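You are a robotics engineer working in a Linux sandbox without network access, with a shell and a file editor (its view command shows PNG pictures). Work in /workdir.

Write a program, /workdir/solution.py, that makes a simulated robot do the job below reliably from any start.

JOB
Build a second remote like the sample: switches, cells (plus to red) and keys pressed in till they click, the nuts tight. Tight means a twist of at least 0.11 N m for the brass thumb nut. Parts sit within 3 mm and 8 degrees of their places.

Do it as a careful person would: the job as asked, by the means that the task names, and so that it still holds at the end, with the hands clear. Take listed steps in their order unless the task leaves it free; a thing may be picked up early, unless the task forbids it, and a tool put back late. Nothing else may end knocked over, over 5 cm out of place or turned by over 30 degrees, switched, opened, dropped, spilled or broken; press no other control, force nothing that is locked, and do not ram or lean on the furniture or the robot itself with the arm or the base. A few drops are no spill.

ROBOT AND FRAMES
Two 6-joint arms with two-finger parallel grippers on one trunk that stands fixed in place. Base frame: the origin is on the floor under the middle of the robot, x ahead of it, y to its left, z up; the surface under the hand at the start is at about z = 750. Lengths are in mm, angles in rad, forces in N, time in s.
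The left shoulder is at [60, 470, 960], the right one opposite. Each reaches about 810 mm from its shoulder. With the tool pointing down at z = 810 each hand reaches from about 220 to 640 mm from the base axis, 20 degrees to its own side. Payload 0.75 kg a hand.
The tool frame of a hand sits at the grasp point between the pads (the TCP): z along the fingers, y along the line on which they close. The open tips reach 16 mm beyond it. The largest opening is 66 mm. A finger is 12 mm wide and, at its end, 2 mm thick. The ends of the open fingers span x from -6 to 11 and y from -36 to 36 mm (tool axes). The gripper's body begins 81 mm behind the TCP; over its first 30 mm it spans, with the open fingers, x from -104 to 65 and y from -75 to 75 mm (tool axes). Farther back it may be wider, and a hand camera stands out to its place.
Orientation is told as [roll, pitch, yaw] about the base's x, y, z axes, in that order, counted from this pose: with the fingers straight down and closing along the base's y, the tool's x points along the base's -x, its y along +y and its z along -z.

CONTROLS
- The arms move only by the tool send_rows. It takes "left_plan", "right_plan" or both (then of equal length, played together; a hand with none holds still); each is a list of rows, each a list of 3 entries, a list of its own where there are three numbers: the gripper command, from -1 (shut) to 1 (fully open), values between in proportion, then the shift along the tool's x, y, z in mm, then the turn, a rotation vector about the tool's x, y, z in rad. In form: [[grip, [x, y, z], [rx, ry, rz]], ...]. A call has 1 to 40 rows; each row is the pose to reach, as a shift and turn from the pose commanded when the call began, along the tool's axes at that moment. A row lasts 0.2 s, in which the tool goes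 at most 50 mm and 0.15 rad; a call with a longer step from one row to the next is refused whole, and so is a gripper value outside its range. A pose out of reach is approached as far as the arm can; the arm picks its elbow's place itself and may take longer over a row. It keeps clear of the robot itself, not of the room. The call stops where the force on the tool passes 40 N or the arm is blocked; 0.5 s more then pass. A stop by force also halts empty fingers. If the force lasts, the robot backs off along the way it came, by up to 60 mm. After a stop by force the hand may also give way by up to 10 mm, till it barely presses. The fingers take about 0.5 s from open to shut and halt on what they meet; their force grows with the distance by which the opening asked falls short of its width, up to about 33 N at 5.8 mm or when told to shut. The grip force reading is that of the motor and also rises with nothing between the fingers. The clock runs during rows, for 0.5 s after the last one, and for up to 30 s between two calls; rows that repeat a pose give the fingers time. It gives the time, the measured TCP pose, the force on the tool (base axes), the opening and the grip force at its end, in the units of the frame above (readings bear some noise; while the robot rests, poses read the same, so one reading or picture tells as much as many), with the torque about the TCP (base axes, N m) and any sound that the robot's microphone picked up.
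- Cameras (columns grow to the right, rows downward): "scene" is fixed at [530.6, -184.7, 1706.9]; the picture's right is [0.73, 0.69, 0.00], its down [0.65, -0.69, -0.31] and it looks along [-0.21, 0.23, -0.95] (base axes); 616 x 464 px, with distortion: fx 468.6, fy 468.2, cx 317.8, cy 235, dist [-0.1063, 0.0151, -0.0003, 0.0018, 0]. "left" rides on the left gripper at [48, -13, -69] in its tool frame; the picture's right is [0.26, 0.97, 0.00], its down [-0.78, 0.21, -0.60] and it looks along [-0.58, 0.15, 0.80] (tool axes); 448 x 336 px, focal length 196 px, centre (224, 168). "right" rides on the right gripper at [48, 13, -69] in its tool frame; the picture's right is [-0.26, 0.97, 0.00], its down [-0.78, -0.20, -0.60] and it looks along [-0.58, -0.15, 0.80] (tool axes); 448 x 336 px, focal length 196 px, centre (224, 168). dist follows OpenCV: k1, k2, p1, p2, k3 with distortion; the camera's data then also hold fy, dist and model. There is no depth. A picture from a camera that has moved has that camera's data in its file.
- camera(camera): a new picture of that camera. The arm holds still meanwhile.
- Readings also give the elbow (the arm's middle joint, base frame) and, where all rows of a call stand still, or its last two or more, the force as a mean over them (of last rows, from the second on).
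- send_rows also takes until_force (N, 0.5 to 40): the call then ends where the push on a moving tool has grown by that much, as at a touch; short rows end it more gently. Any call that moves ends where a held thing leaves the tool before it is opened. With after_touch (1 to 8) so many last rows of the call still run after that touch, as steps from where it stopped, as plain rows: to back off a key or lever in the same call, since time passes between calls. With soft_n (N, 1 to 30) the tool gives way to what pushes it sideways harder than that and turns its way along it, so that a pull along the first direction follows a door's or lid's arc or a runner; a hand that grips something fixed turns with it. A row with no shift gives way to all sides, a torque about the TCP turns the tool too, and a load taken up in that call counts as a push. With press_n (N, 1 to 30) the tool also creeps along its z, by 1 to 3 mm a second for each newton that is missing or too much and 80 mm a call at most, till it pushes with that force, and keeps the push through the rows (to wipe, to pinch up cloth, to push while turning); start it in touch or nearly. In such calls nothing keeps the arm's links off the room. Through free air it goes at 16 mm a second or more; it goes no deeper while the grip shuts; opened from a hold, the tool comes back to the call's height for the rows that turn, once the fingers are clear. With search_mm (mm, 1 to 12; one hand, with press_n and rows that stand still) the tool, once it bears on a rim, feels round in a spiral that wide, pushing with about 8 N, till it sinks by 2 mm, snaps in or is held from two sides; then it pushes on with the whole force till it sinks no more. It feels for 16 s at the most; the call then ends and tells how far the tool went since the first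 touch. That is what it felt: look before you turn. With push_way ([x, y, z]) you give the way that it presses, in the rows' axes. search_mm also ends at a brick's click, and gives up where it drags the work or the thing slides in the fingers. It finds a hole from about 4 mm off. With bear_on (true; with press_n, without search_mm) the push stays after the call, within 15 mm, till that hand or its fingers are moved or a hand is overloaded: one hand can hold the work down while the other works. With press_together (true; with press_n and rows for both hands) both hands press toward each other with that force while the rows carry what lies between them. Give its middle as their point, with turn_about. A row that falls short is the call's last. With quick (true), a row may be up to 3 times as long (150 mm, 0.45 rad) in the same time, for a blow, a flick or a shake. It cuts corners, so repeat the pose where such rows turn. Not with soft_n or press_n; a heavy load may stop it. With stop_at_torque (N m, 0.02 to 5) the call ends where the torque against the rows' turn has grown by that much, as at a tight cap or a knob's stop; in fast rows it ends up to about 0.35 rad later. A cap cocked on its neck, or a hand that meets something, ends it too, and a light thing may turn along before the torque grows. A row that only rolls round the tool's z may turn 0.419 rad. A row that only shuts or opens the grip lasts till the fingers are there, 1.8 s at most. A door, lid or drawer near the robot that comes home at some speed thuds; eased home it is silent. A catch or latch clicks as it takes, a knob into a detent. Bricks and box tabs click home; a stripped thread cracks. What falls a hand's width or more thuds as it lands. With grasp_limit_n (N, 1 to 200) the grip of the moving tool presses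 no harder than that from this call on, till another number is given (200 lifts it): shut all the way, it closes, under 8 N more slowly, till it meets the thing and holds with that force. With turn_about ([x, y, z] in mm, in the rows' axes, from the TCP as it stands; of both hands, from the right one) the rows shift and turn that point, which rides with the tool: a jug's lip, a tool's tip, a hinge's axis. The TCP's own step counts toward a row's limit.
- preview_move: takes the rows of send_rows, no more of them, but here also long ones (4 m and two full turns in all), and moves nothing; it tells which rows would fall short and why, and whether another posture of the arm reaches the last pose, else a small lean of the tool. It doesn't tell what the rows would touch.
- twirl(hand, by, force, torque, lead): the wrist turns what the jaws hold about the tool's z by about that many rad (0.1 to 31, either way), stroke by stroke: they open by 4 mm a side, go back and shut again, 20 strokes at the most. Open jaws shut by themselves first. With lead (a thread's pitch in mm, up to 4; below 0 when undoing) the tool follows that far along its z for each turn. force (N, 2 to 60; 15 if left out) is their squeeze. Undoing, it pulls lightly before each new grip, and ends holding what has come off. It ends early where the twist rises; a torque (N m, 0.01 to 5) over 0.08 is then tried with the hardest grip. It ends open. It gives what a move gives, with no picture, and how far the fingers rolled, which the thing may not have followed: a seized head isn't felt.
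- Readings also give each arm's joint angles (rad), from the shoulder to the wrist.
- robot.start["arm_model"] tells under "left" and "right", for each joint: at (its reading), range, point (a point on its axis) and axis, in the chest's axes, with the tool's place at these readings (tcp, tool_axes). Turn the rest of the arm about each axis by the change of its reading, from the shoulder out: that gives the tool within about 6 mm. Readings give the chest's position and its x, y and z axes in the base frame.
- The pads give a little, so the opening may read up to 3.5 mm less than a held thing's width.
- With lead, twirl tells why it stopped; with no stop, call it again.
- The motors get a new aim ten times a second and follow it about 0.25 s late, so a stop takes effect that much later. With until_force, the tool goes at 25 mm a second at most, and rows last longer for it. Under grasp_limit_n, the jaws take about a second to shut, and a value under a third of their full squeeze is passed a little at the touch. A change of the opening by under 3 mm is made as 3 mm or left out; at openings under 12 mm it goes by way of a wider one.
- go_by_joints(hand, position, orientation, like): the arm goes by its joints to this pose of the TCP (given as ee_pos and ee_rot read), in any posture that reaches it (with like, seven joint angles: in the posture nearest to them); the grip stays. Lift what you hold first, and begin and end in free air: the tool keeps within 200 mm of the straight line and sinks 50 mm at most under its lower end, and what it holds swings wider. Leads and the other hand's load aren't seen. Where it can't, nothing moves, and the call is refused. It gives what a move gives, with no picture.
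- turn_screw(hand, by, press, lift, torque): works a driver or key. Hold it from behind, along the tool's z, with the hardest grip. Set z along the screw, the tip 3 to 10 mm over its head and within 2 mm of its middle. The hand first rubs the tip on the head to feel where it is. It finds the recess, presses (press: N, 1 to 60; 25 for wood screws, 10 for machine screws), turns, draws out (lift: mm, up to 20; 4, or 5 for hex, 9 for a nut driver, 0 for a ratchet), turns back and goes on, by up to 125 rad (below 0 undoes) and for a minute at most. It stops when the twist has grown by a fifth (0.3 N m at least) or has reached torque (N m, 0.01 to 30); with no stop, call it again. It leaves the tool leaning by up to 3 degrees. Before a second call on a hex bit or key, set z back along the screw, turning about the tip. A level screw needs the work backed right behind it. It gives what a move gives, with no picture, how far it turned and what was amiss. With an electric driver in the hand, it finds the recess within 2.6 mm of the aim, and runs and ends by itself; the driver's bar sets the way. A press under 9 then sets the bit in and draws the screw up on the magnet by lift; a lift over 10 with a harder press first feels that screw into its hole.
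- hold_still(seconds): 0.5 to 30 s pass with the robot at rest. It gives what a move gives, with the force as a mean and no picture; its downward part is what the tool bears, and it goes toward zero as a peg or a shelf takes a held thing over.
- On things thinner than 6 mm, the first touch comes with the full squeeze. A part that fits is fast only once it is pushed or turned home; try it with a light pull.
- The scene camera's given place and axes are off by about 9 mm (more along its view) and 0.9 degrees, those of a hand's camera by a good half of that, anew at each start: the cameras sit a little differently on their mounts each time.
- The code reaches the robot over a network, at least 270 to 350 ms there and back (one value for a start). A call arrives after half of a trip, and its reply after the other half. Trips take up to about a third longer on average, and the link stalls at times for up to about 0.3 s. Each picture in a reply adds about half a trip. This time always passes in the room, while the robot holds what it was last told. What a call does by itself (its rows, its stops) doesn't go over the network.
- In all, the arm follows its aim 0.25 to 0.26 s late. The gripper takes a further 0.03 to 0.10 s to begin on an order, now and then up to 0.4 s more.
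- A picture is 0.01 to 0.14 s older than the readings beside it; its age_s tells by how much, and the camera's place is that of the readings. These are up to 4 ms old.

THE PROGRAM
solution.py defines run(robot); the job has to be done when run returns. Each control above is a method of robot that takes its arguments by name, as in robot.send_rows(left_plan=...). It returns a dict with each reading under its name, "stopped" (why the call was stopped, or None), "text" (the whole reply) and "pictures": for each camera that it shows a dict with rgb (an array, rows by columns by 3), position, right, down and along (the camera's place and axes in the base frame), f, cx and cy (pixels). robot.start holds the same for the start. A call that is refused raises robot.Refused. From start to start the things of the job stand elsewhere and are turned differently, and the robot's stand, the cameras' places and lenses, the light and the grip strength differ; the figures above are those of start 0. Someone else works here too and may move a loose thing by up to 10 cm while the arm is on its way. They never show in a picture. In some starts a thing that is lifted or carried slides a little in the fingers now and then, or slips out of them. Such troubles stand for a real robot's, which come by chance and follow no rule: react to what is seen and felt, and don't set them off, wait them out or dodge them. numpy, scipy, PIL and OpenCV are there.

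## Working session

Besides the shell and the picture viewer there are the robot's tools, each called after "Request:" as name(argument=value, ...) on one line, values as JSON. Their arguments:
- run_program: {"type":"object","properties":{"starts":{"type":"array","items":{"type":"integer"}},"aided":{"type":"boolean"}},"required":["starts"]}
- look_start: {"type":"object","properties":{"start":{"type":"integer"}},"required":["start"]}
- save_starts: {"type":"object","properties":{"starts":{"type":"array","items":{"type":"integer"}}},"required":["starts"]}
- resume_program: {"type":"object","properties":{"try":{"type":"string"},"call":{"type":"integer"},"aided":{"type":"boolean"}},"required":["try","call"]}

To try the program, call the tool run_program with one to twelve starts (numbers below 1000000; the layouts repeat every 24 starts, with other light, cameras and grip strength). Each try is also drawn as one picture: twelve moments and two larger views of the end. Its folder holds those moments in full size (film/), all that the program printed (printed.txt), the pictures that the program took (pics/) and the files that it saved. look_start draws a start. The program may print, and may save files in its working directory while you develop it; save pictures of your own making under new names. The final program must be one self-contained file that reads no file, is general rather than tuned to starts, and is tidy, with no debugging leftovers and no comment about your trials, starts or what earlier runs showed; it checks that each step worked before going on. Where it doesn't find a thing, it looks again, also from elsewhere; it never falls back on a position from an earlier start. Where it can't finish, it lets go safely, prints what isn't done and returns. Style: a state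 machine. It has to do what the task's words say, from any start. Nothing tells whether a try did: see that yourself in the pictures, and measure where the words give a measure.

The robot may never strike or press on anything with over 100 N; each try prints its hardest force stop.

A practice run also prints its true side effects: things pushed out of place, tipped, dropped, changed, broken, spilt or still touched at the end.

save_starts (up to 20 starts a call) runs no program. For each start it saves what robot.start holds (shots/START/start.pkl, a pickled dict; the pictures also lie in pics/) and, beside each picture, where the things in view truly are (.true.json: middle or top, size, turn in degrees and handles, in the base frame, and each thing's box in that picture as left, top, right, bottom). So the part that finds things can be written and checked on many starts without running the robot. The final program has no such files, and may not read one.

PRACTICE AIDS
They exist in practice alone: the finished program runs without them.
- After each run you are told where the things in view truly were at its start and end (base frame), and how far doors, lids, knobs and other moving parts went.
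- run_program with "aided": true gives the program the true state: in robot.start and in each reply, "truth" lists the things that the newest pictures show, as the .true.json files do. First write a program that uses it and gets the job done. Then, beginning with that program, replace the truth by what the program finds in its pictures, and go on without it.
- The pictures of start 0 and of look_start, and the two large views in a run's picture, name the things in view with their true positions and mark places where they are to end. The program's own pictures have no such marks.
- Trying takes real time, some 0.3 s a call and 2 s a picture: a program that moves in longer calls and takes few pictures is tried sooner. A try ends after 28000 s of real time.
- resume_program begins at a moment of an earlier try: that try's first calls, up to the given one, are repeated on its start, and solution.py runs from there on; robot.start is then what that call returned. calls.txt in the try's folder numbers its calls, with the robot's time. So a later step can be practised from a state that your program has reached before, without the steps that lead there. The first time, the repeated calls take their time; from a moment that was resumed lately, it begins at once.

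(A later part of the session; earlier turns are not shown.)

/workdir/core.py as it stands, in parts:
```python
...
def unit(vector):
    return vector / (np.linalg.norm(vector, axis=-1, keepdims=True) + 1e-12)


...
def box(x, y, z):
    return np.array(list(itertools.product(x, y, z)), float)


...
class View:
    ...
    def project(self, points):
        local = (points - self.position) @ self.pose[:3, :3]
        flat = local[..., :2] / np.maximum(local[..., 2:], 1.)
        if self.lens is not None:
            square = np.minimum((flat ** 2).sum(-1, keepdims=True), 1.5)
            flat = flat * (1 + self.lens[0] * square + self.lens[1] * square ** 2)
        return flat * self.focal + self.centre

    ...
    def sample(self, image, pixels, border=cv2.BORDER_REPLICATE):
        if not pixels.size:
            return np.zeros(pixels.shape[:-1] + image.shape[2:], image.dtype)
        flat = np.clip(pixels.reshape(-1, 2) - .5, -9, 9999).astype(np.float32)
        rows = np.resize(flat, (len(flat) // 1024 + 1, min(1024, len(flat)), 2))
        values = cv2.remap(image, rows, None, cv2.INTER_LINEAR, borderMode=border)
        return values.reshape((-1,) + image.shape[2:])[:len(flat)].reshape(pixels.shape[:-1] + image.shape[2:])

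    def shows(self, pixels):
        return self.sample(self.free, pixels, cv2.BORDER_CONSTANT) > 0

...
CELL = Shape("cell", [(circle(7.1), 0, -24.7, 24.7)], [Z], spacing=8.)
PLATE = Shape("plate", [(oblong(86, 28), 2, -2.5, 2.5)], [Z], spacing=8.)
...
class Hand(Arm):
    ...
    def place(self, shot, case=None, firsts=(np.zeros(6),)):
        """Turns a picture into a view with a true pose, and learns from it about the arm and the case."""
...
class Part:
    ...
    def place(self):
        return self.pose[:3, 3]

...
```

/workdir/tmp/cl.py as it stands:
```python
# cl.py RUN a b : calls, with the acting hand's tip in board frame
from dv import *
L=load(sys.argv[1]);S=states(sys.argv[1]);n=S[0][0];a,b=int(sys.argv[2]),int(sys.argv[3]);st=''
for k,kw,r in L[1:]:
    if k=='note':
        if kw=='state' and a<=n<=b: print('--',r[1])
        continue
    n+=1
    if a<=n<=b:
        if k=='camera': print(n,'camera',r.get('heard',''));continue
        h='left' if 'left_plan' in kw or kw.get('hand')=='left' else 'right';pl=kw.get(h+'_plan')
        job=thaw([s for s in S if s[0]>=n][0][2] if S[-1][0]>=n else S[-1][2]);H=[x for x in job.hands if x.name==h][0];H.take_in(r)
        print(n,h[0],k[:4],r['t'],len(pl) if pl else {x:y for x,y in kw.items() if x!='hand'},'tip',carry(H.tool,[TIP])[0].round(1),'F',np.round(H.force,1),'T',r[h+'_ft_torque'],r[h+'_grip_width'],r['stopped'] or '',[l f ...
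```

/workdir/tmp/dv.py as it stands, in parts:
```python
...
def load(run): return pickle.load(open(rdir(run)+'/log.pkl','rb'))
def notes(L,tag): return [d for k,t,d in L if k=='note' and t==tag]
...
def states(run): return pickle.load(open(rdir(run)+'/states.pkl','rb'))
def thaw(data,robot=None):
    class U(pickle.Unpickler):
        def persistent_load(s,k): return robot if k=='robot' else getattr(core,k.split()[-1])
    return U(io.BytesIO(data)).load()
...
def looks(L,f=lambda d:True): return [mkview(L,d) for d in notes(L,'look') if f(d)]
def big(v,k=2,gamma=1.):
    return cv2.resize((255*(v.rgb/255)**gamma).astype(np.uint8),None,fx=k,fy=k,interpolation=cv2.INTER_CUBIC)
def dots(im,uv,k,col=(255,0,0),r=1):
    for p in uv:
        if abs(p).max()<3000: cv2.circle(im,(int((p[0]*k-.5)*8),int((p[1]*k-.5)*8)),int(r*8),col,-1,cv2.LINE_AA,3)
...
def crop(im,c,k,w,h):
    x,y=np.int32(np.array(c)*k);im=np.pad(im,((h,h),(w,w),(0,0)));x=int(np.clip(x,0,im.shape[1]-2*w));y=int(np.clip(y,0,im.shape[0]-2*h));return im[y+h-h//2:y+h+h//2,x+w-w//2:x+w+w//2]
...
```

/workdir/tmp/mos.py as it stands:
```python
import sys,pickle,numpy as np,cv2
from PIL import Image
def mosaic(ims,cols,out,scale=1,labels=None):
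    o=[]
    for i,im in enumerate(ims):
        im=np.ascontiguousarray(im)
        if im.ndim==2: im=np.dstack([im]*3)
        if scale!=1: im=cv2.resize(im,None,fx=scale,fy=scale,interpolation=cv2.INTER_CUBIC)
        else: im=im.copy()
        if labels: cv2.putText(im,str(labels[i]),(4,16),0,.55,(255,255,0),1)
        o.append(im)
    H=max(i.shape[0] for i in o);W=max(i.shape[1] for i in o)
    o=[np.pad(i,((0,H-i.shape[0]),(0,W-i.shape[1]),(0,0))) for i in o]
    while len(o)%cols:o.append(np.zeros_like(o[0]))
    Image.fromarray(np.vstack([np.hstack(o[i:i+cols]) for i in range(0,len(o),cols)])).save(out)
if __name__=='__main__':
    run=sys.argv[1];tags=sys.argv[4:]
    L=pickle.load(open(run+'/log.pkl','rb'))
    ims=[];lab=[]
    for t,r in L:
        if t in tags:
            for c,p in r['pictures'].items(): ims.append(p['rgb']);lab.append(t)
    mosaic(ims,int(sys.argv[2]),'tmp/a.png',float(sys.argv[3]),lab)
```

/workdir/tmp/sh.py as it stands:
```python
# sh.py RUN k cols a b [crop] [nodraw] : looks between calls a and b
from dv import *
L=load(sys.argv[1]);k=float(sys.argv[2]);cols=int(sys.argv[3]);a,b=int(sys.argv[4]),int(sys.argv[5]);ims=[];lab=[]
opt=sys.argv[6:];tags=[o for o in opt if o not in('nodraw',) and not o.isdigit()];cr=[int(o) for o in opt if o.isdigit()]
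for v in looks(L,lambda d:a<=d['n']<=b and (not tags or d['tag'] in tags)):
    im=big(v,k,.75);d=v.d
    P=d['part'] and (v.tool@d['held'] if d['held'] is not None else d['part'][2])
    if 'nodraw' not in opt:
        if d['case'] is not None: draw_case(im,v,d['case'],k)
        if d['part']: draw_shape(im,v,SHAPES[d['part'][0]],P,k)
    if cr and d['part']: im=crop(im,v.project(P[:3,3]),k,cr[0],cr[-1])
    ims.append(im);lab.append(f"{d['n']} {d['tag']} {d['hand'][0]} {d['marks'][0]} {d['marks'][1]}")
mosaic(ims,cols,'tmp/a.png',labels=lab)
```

View /workdir/tmp/a.png

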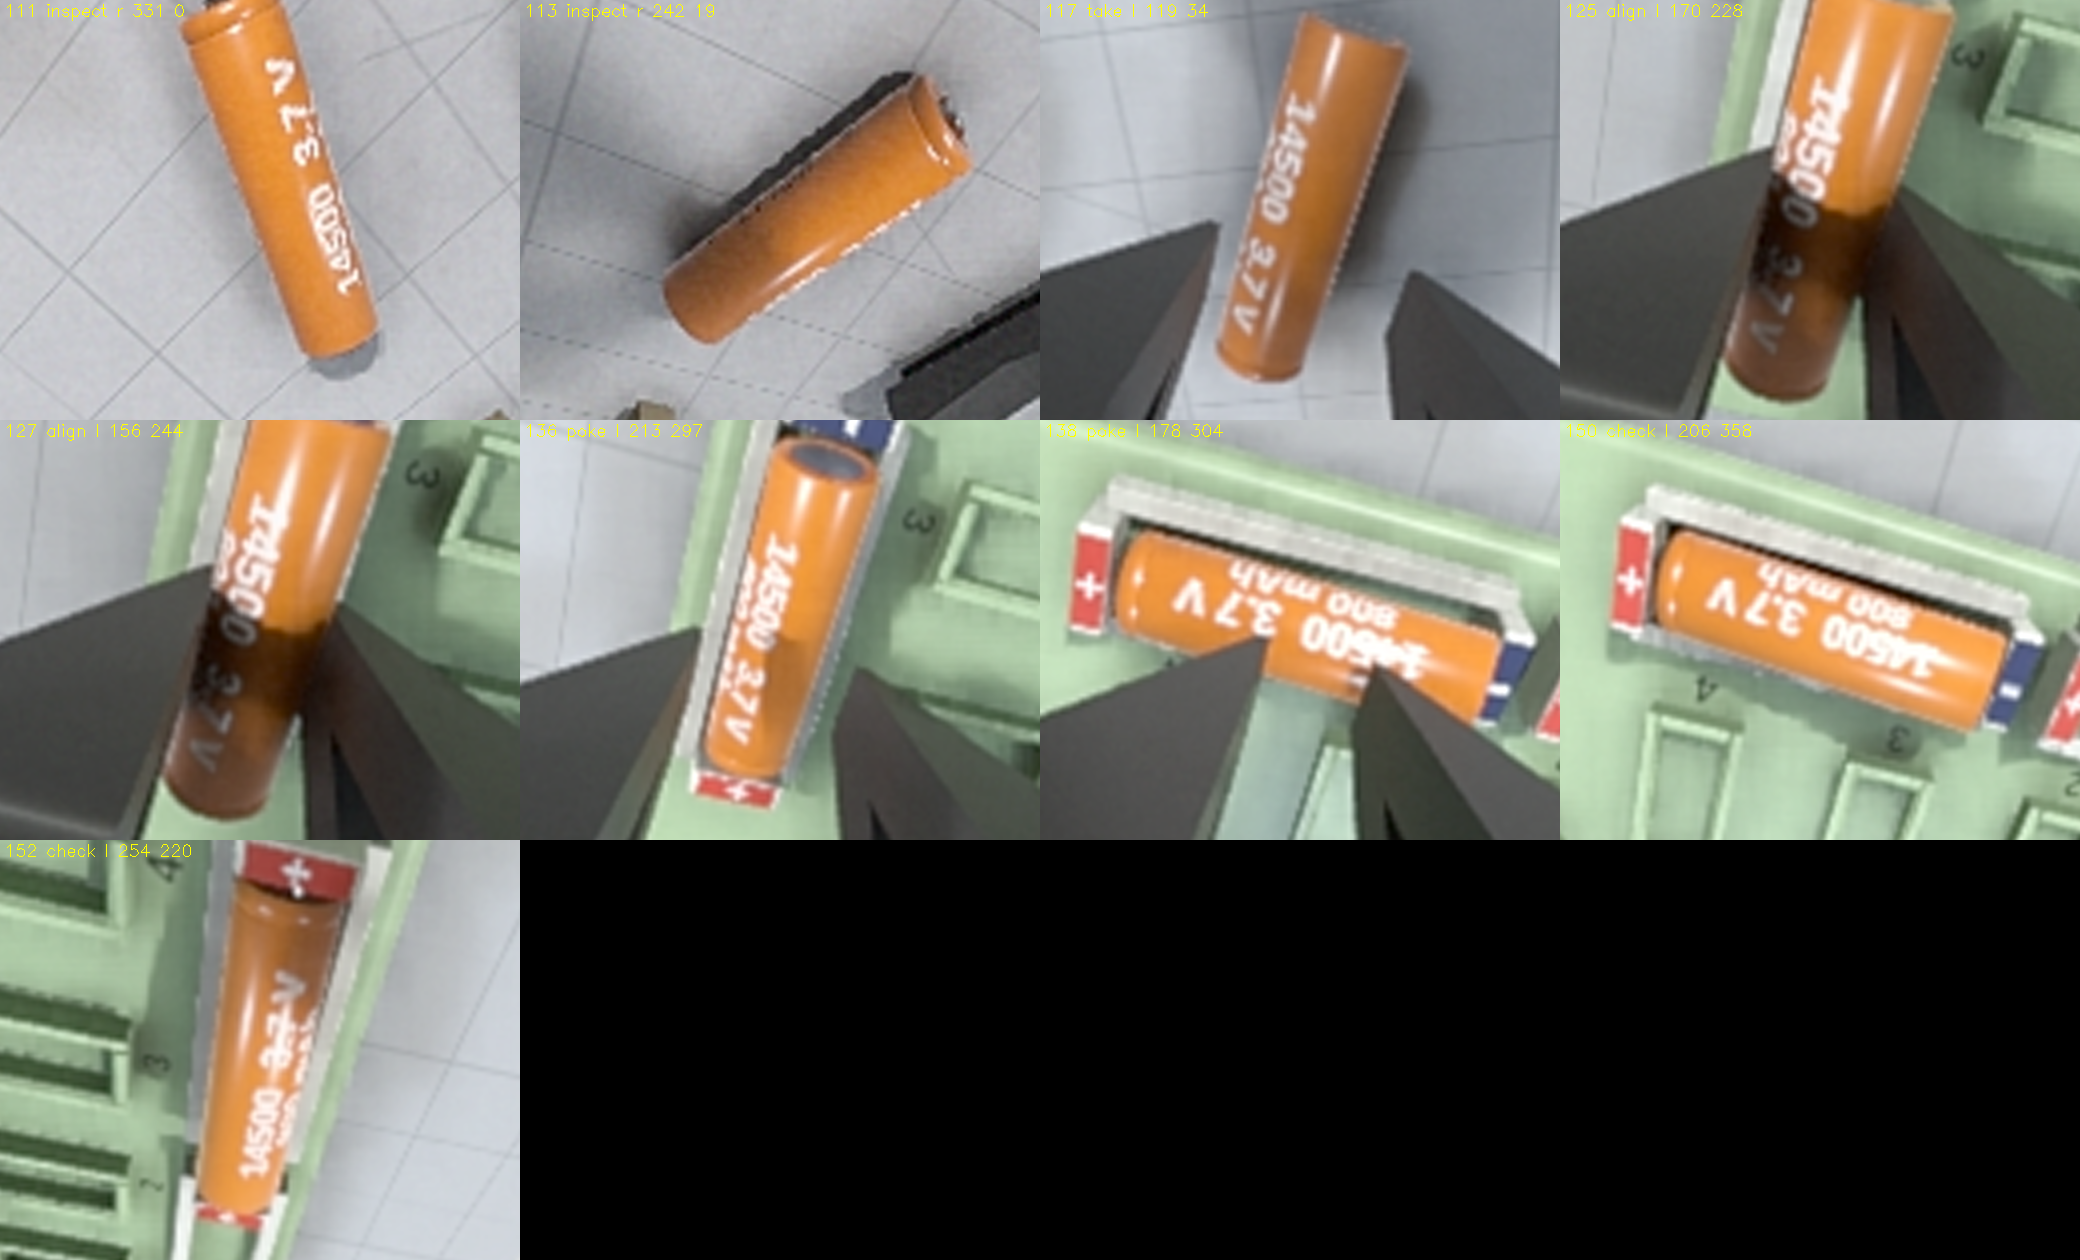

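```bash
cd /workdir; cat > tmp/c1.py <<'EOF'
from dv import *
for s in (49,24,51,48,68,27):
    run=f'016_start{s}';S=states(run);j=thaw([x for x in S if x[1]=='choose'][0][2])
    print(s,'survey',[p.place.round(1) for p in j.bench.parts if p.shape in(CELL,PLATE)])
    L=load(run)
    for d in notes(L,'look'):
        if d['part'] and d['part'][0] in('cell','plate'):
            print('  ',d['n'],d['tag'],d['part'][2][:3,3],d['part'][2][:3,0],None if d['held'] is None else (d['held'][:3,3],d['held'][:3,0],d['held'][:3,1]))
EOF
python3 tmp/c1.py
```

```text
49 survey [array([  17.5, -363.9,    7.1]), array([  65.5, -364.1,    7.1]), array([  60.3, -219.8,   11.5])]
   92 inspect [  65.46 -364.11    7.09] [ 0.01 -1.   -0.  ] None
   94 inspect [  65.46 -364.11    7.09] [ 0.01 -1.   -0.  ] None
   97 take [  64.37 -364.87    7.09] [-0.01 -1.   -0.  ] None
   105 align [  64.31 -365.03    6.77] [-0.01 -1.    0.01] (array([ 4.14, -0.  , 13.69]), array([ 1.,  0., -0.]), array([-0., -1., -0.]))
   107 align [-30.55 -32.76  43.23] [ 0.01 -1.    0.01] (array([ 2.67,  0.05, 14.28]), array([ 1.  , -0.  , -0.01]), array([-0., -1., -0.]))
   115 poke [-28.67 -31.77  19.65] [ 0.   -1.   -0.01] None
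   117 poke [-28.67 -31.77  19.65] [ 0.   -1.   -0.01] None
   123 check [-28.67 -31.77  19.65] [ 0.   -1.   -0.01] None
   125 check [-28.67 -31.77  19.65] [ 0.   -1.   -0.01] None
24 survey [array([  17. , -363.2,    7.1]), array([  65.2, -363.3,    7.1]), array([  60.3, -219.8,   11.4])]
   87 inspect [  17.02 -363.19    7.11] [ 0. -1. -0.] None
   89 inspect [  17.02 -363.19    7.11] [ 0. -1. -0.] None
   93 inspect [  65.18 -363.34    7.11] [ 0. -1. -0.] None
   95 inspect [  65.18 -363.34    7.11] [ 0. -1. -0.] None
   98 take [  64.74 -364.74    7.1 ] [-0.02 -1.   -0.  ] None
   104 put_down [  64.74 -365.19    6.89] [-0.02 -1.    0.01] (array([ 5.62, -0.  , 13.69]), array([ 1.,  0., -0.]), array([-0., -1., -0.]))
   111 inspect [ -30.52 -188.53    7.1 ] [-0.92  0.39  0.  ] None
   113 inspect [ -30.52 -188.53    7.1 ] [-0.92  0.39  0.  ] None
   117 take [ -29.25 -183.21    7.08] [-0.93  0.36  0.  ] None
   125 align [ -29.   -183.46    6.63] [-0.93  0.36 -0.  ] (array([ 4.11, -0.  , 12.52]), array([-1.  ,  0.  , -0.09]), array([0., 1., 0.]))
   127 align [-31.26 -32.45  40.65] [ 0. -1. -0.] (array([ 3.87,  0.11, 12.46]), array([-1.  , -0.  , -0.09]), array([-0.,  1., -0.]))
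   136 poke [-30.14 -34.33  22.36] [ 0. -1.  0.] None
   138 poke [-30.14 -34.33  22.36] [ 0. -1.  0.] None
   150 check [-30.14 -34.33  22.36] [ 0. -1.  0.] None
   152 check [-30.14 -34.33  22.36] [ 0. -1.  0.] None
51 survey [array([  16.7, -363. ,    7.1]), array([  65.3, -362.8,    7.1]), array([  60.3, -219.8,   11.4])]
   87 inspect [  16.66 -363.05    7.09] [ 0.01 -1.   -0.  ] None
   89 inspect [  16.66 -363.05    7.09] [ 0.01 -1.   -0.  ] None
48 survey [array([  65. , -363.5,    7. ]), array([  16.7, -363.4,    7.1]), array([  60.2, -219.6,   11.4])]
   86 inspect [  60.19 -219.65   11.44] [-0.  1.  0.] None
   88 inspect [  60.19 -219.65   11.44] [-0.  1.  0.] None
   91 take [  60.35 -220.24   11.48] [0. 1. 0.] None
   100 align [  60.28 -220.03   10.87] [0. 1. 0.] (array([ 4.82, -0.  , 13.85]), array([-0.94,  0.  , -0.34]), array([0., 1., 0.]))
   102 align [24.63  0.66 56.95] [-0. -1. -0.] (array([ 4.89,  0.13, 13.86]), array([-0.94, -0.  , -0.34]), array([-0.,  1., -0.]))
68 survey [array([  16.7, -363.7,    7.1]), array([  65.3, -364. ,    7.1]), array([  60.1, -219.7,   11.5])]
   85 inspect [  60.07 -219.73   11.45] [-0.  1.  0.] None
   87 inspect [  60.07 -219.73   11.45] [-0.  1.  0.] None
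   89 take [  60.14 -219.78   11.47] [-0. -1. -0.] None
   98 align [  60.23 -219.81   10.7 ] [-0. -1.  0.] (array([ 5.57, -0.  , 14.08]), array([-1.,  0., -0.]), array([0., 1., 0.]))
   100 align [23.62 -1.5  57.76] [-0. -1. -0.] (array([ 5.41,  0.03, 14.2 ]), array([-1.,  0.,  0.]), array([0., 1., 0.]))
   110 check [25.4  -0.08 30.52] [-0. -1. -0.] None
   112 check [25.4  -0.08 30.52] [-0. -1. -0.] None
27 survey [array([  16.3, -364. ,    7.1]), array([  64.9, -364.3,    7. ]), array([  60.2, -220. ,   11.5])]
   84 inspect [  60.2  -220.03   11.49] [-0. -1. -0.] None
   86 inspect [  60.2  -220.03   11.49] [-0. -1. -0.] None
   88 take [  60.5  -220.23   11.48] [0. 1. 0.] None
   97 align [  60.29 -219.94   10.57] [0. 1. 0.] (array([ 4.34, -0.  , 15.77]), array([-0.91,  0.  , -0.42]), array([0., 1., 0.]))
   99 align [25.13  0.96 56.47] [ 0.   -1.   -0.01] (array([ 4.35, -0.04, 15.99]), array([-0.91,  0.  , -0.42]), array([0., 1., 0.]))
```

```bash
cd /workdir; cat > tmp/c2.py <<'EOF'
from dv import *
ims=[];lab=[]
for s in (49,24,51):
    L=load(f'016_start{s}')
    for v in looks(L,lambda d:d['tag'] in('inspect','take') and d['part'][0]=='cell' and d['n']<99):
        for x in (65,17):
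            c=np.array([x,-365,7.]);e=v.position-c;e[1]=0;e=unit(e);t=np.cross(Y,e)
            a=np.arange(-32,32,.125);u=np.arange(-16,16,.125)
            A,U=np.meshgrid(a,u);H=np.sqrt(np.maximum(49-U**2,0))
            P=c+A[...,None]*Y+U[...,None]*t+H[...,None]*e*(np.abs(A)<25)[...,None]
            px=v.project(P)
            if v.shows(px).mean()<.9: continue
            im=np.uint8(np.clip(v.sample(v.rgb,px),0,255)).copy()
            for k in(-25,0,25): im[:40,int((k+32)*8)]=im[-40:,int((k+32)*8)]=(255,0,255)
            ims.append(im);lab.append(f"{s} {v.d['n']} {(v.position-c).round()}")
mosaic(ims,4,'tmp/a.png',labels=lab)
EOF
python3 tmp/c2.py
```

```text
(no output)
```

View /workdir/tmp/a.png

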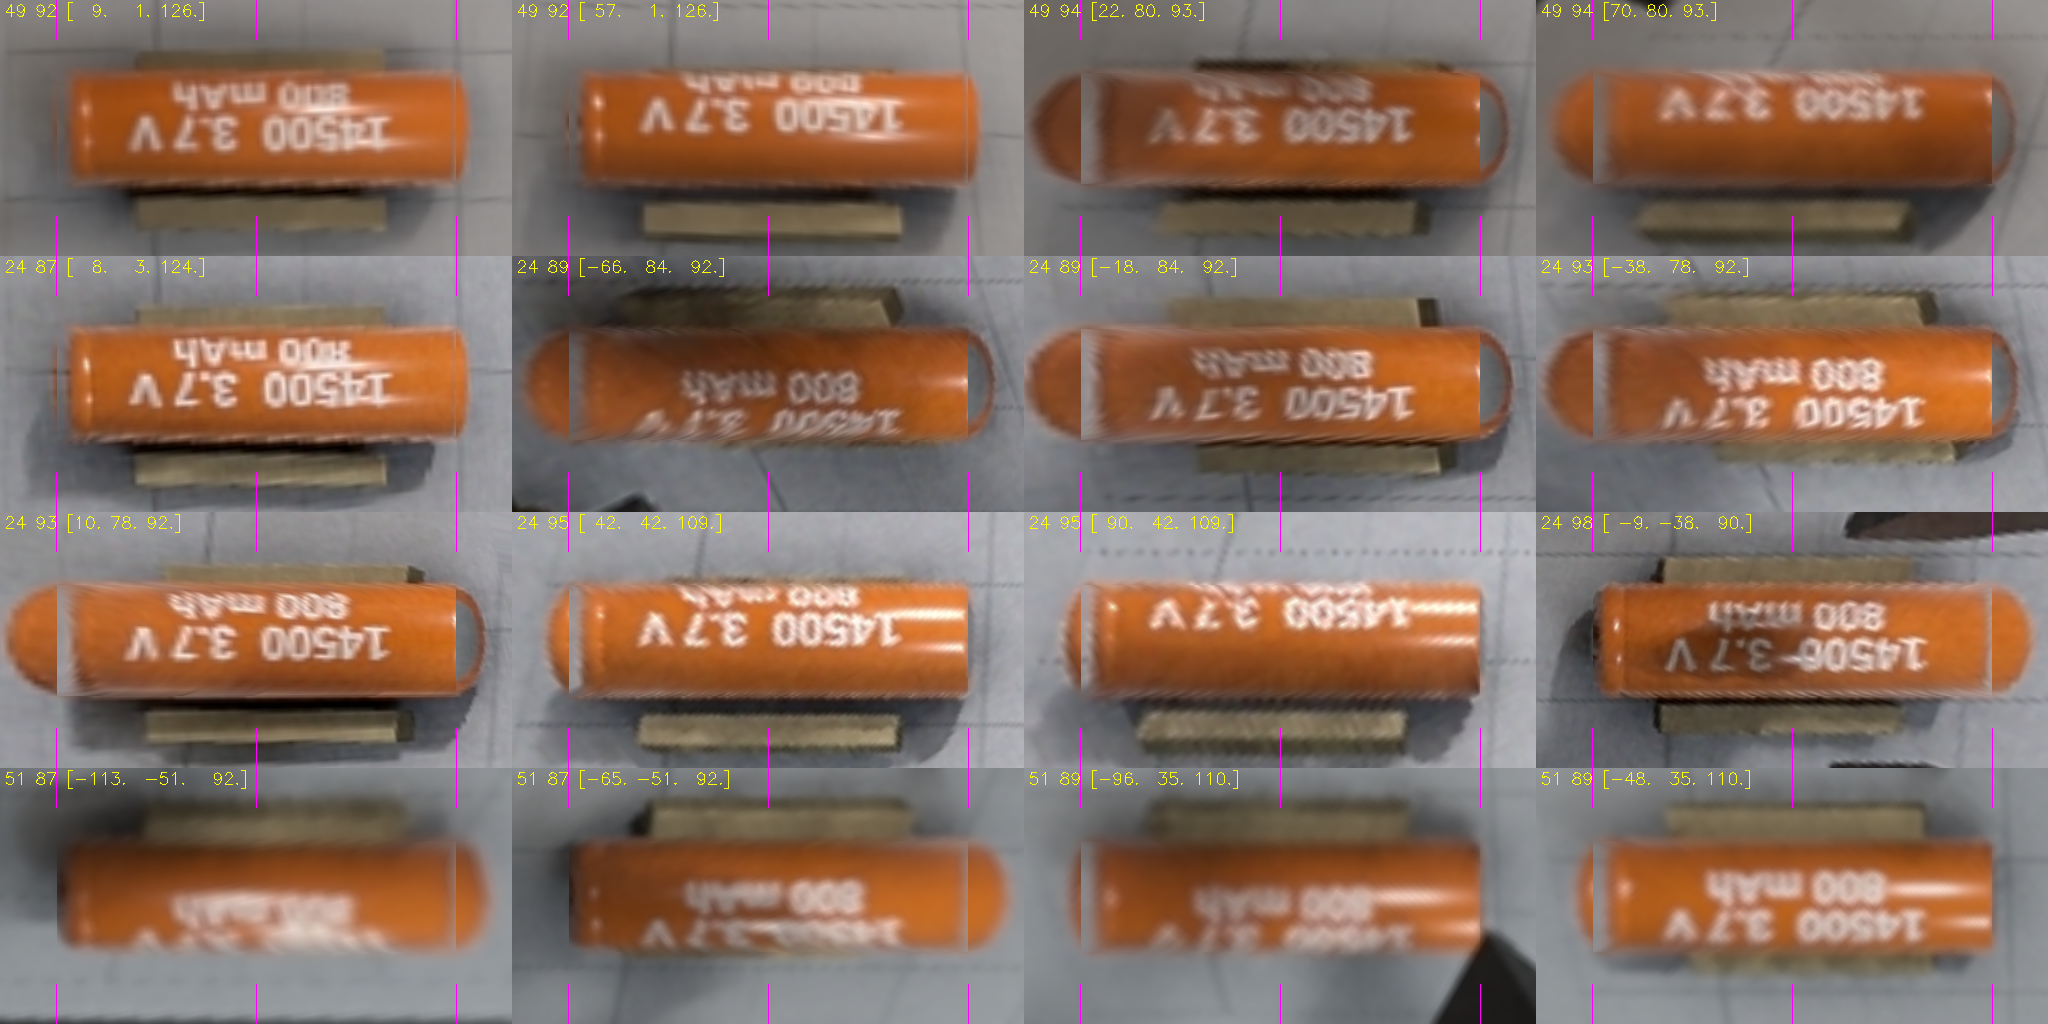

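```bash
cd /workdir; cat > tmp/c3.py <<'EOF'
from dv import *
R={1:[],-1:[]}
for run in sorted(glob.glob('runs/01[56]_*')):
    L=load(run[5:])
    for v in looks(L,lambda d:d['n']<99):
        for x in (65,17):
          for sg,y in((1,-340),(-1,-388.2)):
            c=np.array([x,y,7.]);e=v.position-c
            if unit(e)[1]*sg<.25 or np.linalg.norm(e)>240: continue
            a=np.arange(-10,10,.2);A,U=np.meshgrid(a,-a);px=v.project(c+A[...,None]*X+U[...,None]*Z)
            if v.shows(px).mean()<.99: continue
            im=np.uint8(np.clip(v.sample(v.rgb,px)/v.white*200,0,255)).copy()
            R[sg].append((unit(e)[1]*sg/np.linalg.norm(e),im,f'{unit(e)[1]*sg:.2f} {np.linalg.norm(e):.0f}'))
o=[x for sg in R for x in sorted(R[sg],key=lambda x:-x[0])[:36]];print([len(r) for r in R.values()])
mosaic([x[1] for x in o],12,'tmp/a.png',1.3,[x[2] for x in o])
# chock height from side-on views
L=load('016_start24')
ims=[]
for v in looks(L,lambda d:d['n'] in(89,93,95,98)):
    k=6;im=big(v,k,.8)
    for x in(65,17):
      for sx in(-1,1):
        for z,col in((0,(255,0,0)),(4,(0,255,0)),(6,(0,0,255))): dots(im,v.project(box((x+sx*8,x+sx*12),(-380,-350),[z])),k,col,1.5)
    ims.append(crop(im,v.project(np.array([65 if v.d['n']>90 else 17,-365,5.])),k,640,640))
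mosaic(ims,2,'tmp/b.png')
EOF
python3 tmp/c3.py
```

```text
[41, 4]
```

View /workdir/tmp/a.png

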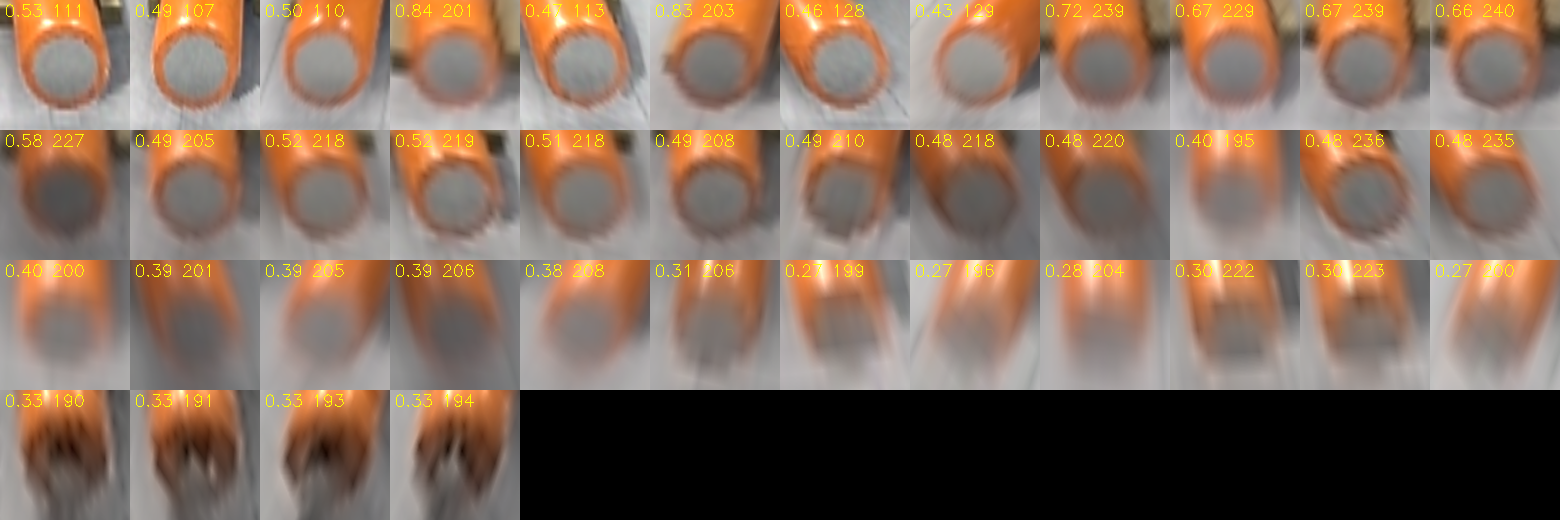

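View /workdir/tmp/b.png

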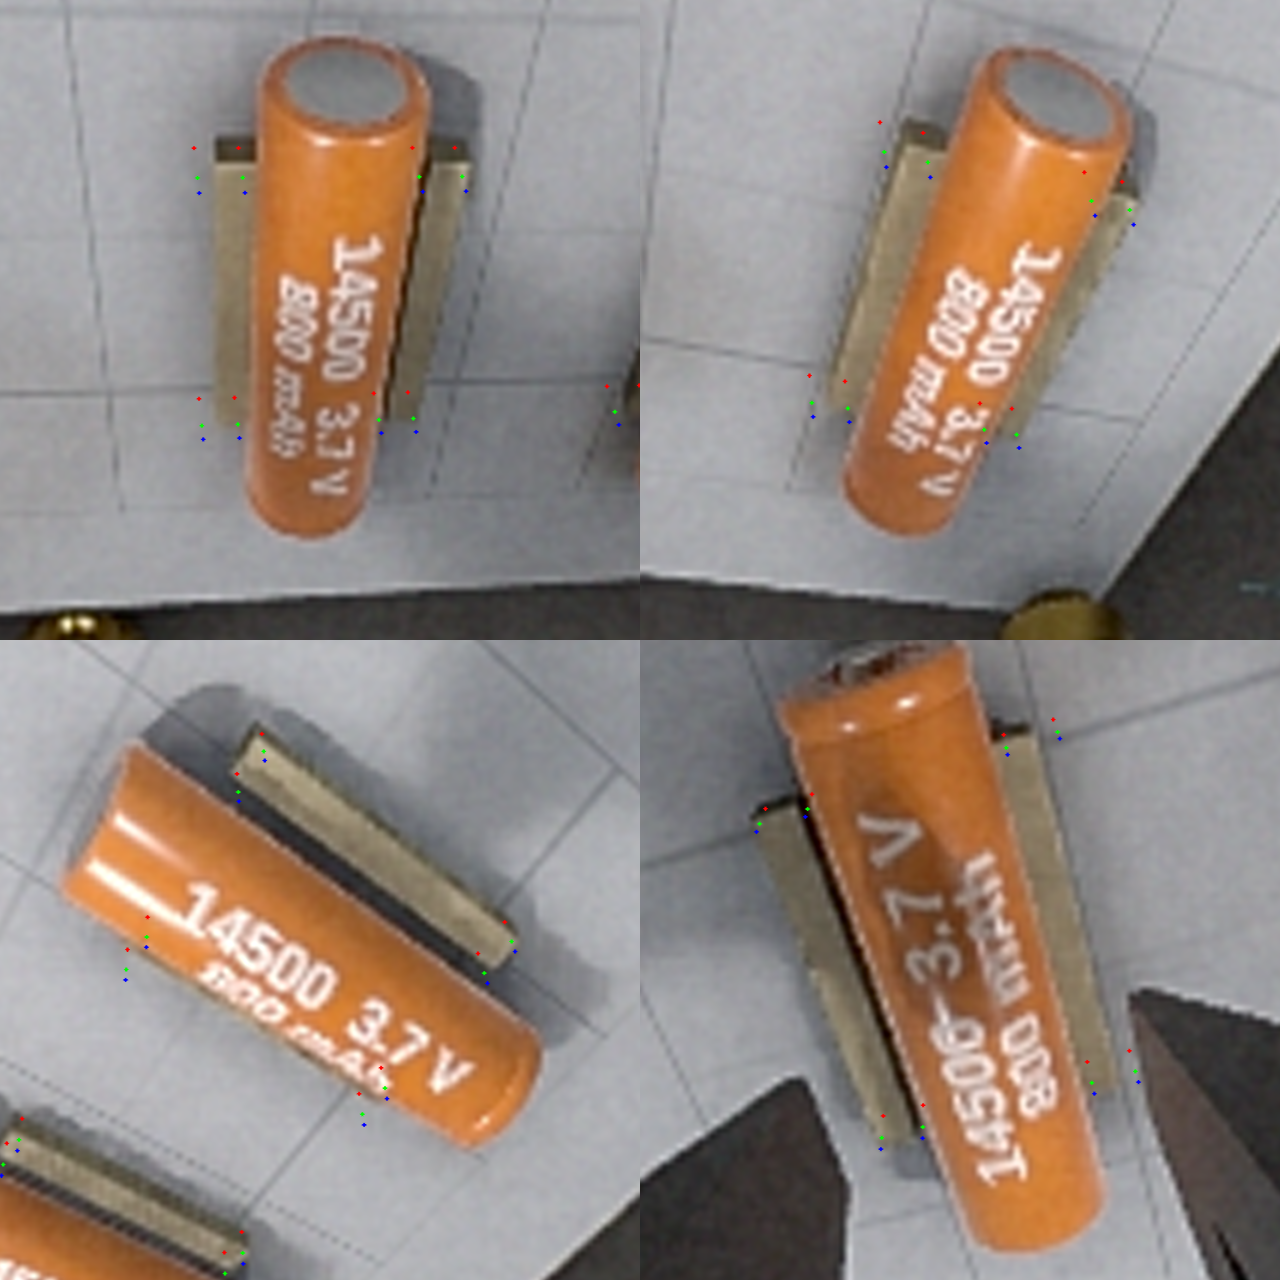

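```bash
cd /workdir; python3 tmp/cl.py 016_start48 97 108 | cut -c1-130; python3 tmp/cl.py 016_start68 96 108 | cut -c1-130; python3 tmp/sh.py 016_start48 1.5 3 88 103; cp tmp/a.png tmp/b.png;  python3 tmp/sh.py 016_start68 1.5 3 88 112
```

```text
97 l send 242.1 7 tip [  60.6 -219.9   28.1] F [ 3.8 -5.  -0.9] T [-0.01, -0.01, 0.02] 54.7  ["left joints allow a turn about the 
-- align
98 l send 251.0 40 tip [ 27.9 -11.3  75.2] F [ 4.7 -5.7 -2.3] T [-0.09, -0.05, -0.03] 54.7  ["left joints allow a turn about the t
99 l send 253.5 8 tip [26.4  0.3 55.3] F [ 0.4 -1.9 -0.1] T [0.0, 0.03, 0.02] 54.7  ["left joints allow a turn about the tool's z 
100 camera 
101 l send 256.1 6 tip [24.4  1.4 46.7] F [-1.6  2.3 -1. ] T [-0.1, -0.04, -0.01] 54.7  ["left joints allow a turn about the tool'
102 camera 
103 l send 258.3 4 tip [25.5  0.1 47.8] F [-0.9  0.5 -1.1] T [-0.11, -0.07, -0.04] 54.7  ["left joints allow a turn about the tool
104 l send 260.0 4 tip [24.6  1.  47. ] F [ 0.2  1.  -0.9] T [-0.08, -0.03, 0.01] 54.7  ["left joints allow a turn about the tool'
105 l send 261.6 4 tip [25.1  0.8 47.3] F [ 0.   0.5 -1.3] T [-0.04, 0.01, -0.03] 54.7  ["left joints allow a turn about the tool'
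-- insert
106 l send 263.4 5 tip [25.3  0.7 44.6] F [-2.6  2.4  5.7] T [-0.19, -0.11, -0.04] 54.7  ["left joints allow a turn about the tool
107 l send 268.6 21 tip [24.9  0.8 44.7] F [-2.   2.1  5.5] T [-0.02, -0.11, -0.04] 54.7  ["left joints allow a turn about the too
108 l send 273.6 21 tip [23.5  0.2 44.6] F [ 1.  -4.5 10.8] T [0.15, 0.06, 0.09] 54.7  ["left joints allow a turn about the tool's
-- recover
96 l send 236.9 7 tip [  60.3 -220.1   29.3] F [-0.4 -0.7 -1.7] T [-0.01, 0.01, 0.0] 55.0  ["left joints allow a turn about the to
-- align
97 l send 240.7 14 tip [25.4 -2.2 55.5] F [ 0.9 -1.6 -1.2] T [0.06, 0.04, 0.04] 55.0  ["left joints allow a turn about the tool's 
98 camera 
99 l send 243.4 6 tip [26.  -0.2 48.2] F [-1.2  0.7 -1.4] T [-0.09, -0.1, -0.03] 55.0  ["left joints allow a turn about the tool's
100 camera 
101 l send 245.7 4 tip [26.2 -1.7 48.2] F [ 0.4  0.4 -2. ] T [-0.03, -0.09, -0.05] 55.0  ["left joints allow a turn about the tool
102 l send 247.3 4 tip [25.4 -1.6 48.2] F [ 1.8 -1.4 -0.3] T [0.03, 0.09, 0.0] 55.0  ["left joints allow a turn about the tool's z
103 l send 249.0 4 tip [24.8 -0.7 47.5] F [ 1.2 -0.9  0.3] T [0.09, 0.11, -0.05] 55.0  ["left joints allow a turn about the tool's
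-- insert
104 l send 250.9 5 tip [25.6 -0.9 43.2] F [0.  0.2 7.7] T [0.06, 0.1, 0.03] 55.0  ["left joints allow a turn about the tool's z of
105 l send 253.6 9 tip [25.3 -0.5 28.8] F [ 1.3 -1.1  1.8] T [0.21, 0.13, -0.02] 55.0  ["left joints allow a turn about the tool's
-- press
106 l send 254.6 1 tip [25.1 -0.4 28.7] F [-1.3 -0.3 -0.4] T [-0.04, -0.11, 0.05] 55.0  ["left joints allow a turn about the tool'
107 l send 256.1 2 tip [25.2 -0.4 28.8] F [-0.3  0.5 -1. ] T [-0.05, -0.08, -0.05] 61.0  ["left joints allow a turn about the tool
108 l send 258.6 8 tip [24.4 -0.3 53.1] F [-0.8  0.6 -1.7] T [-0.03, -0.08, -0.03] 61.0  ["left joints allow a turn about the tool
-- check
```

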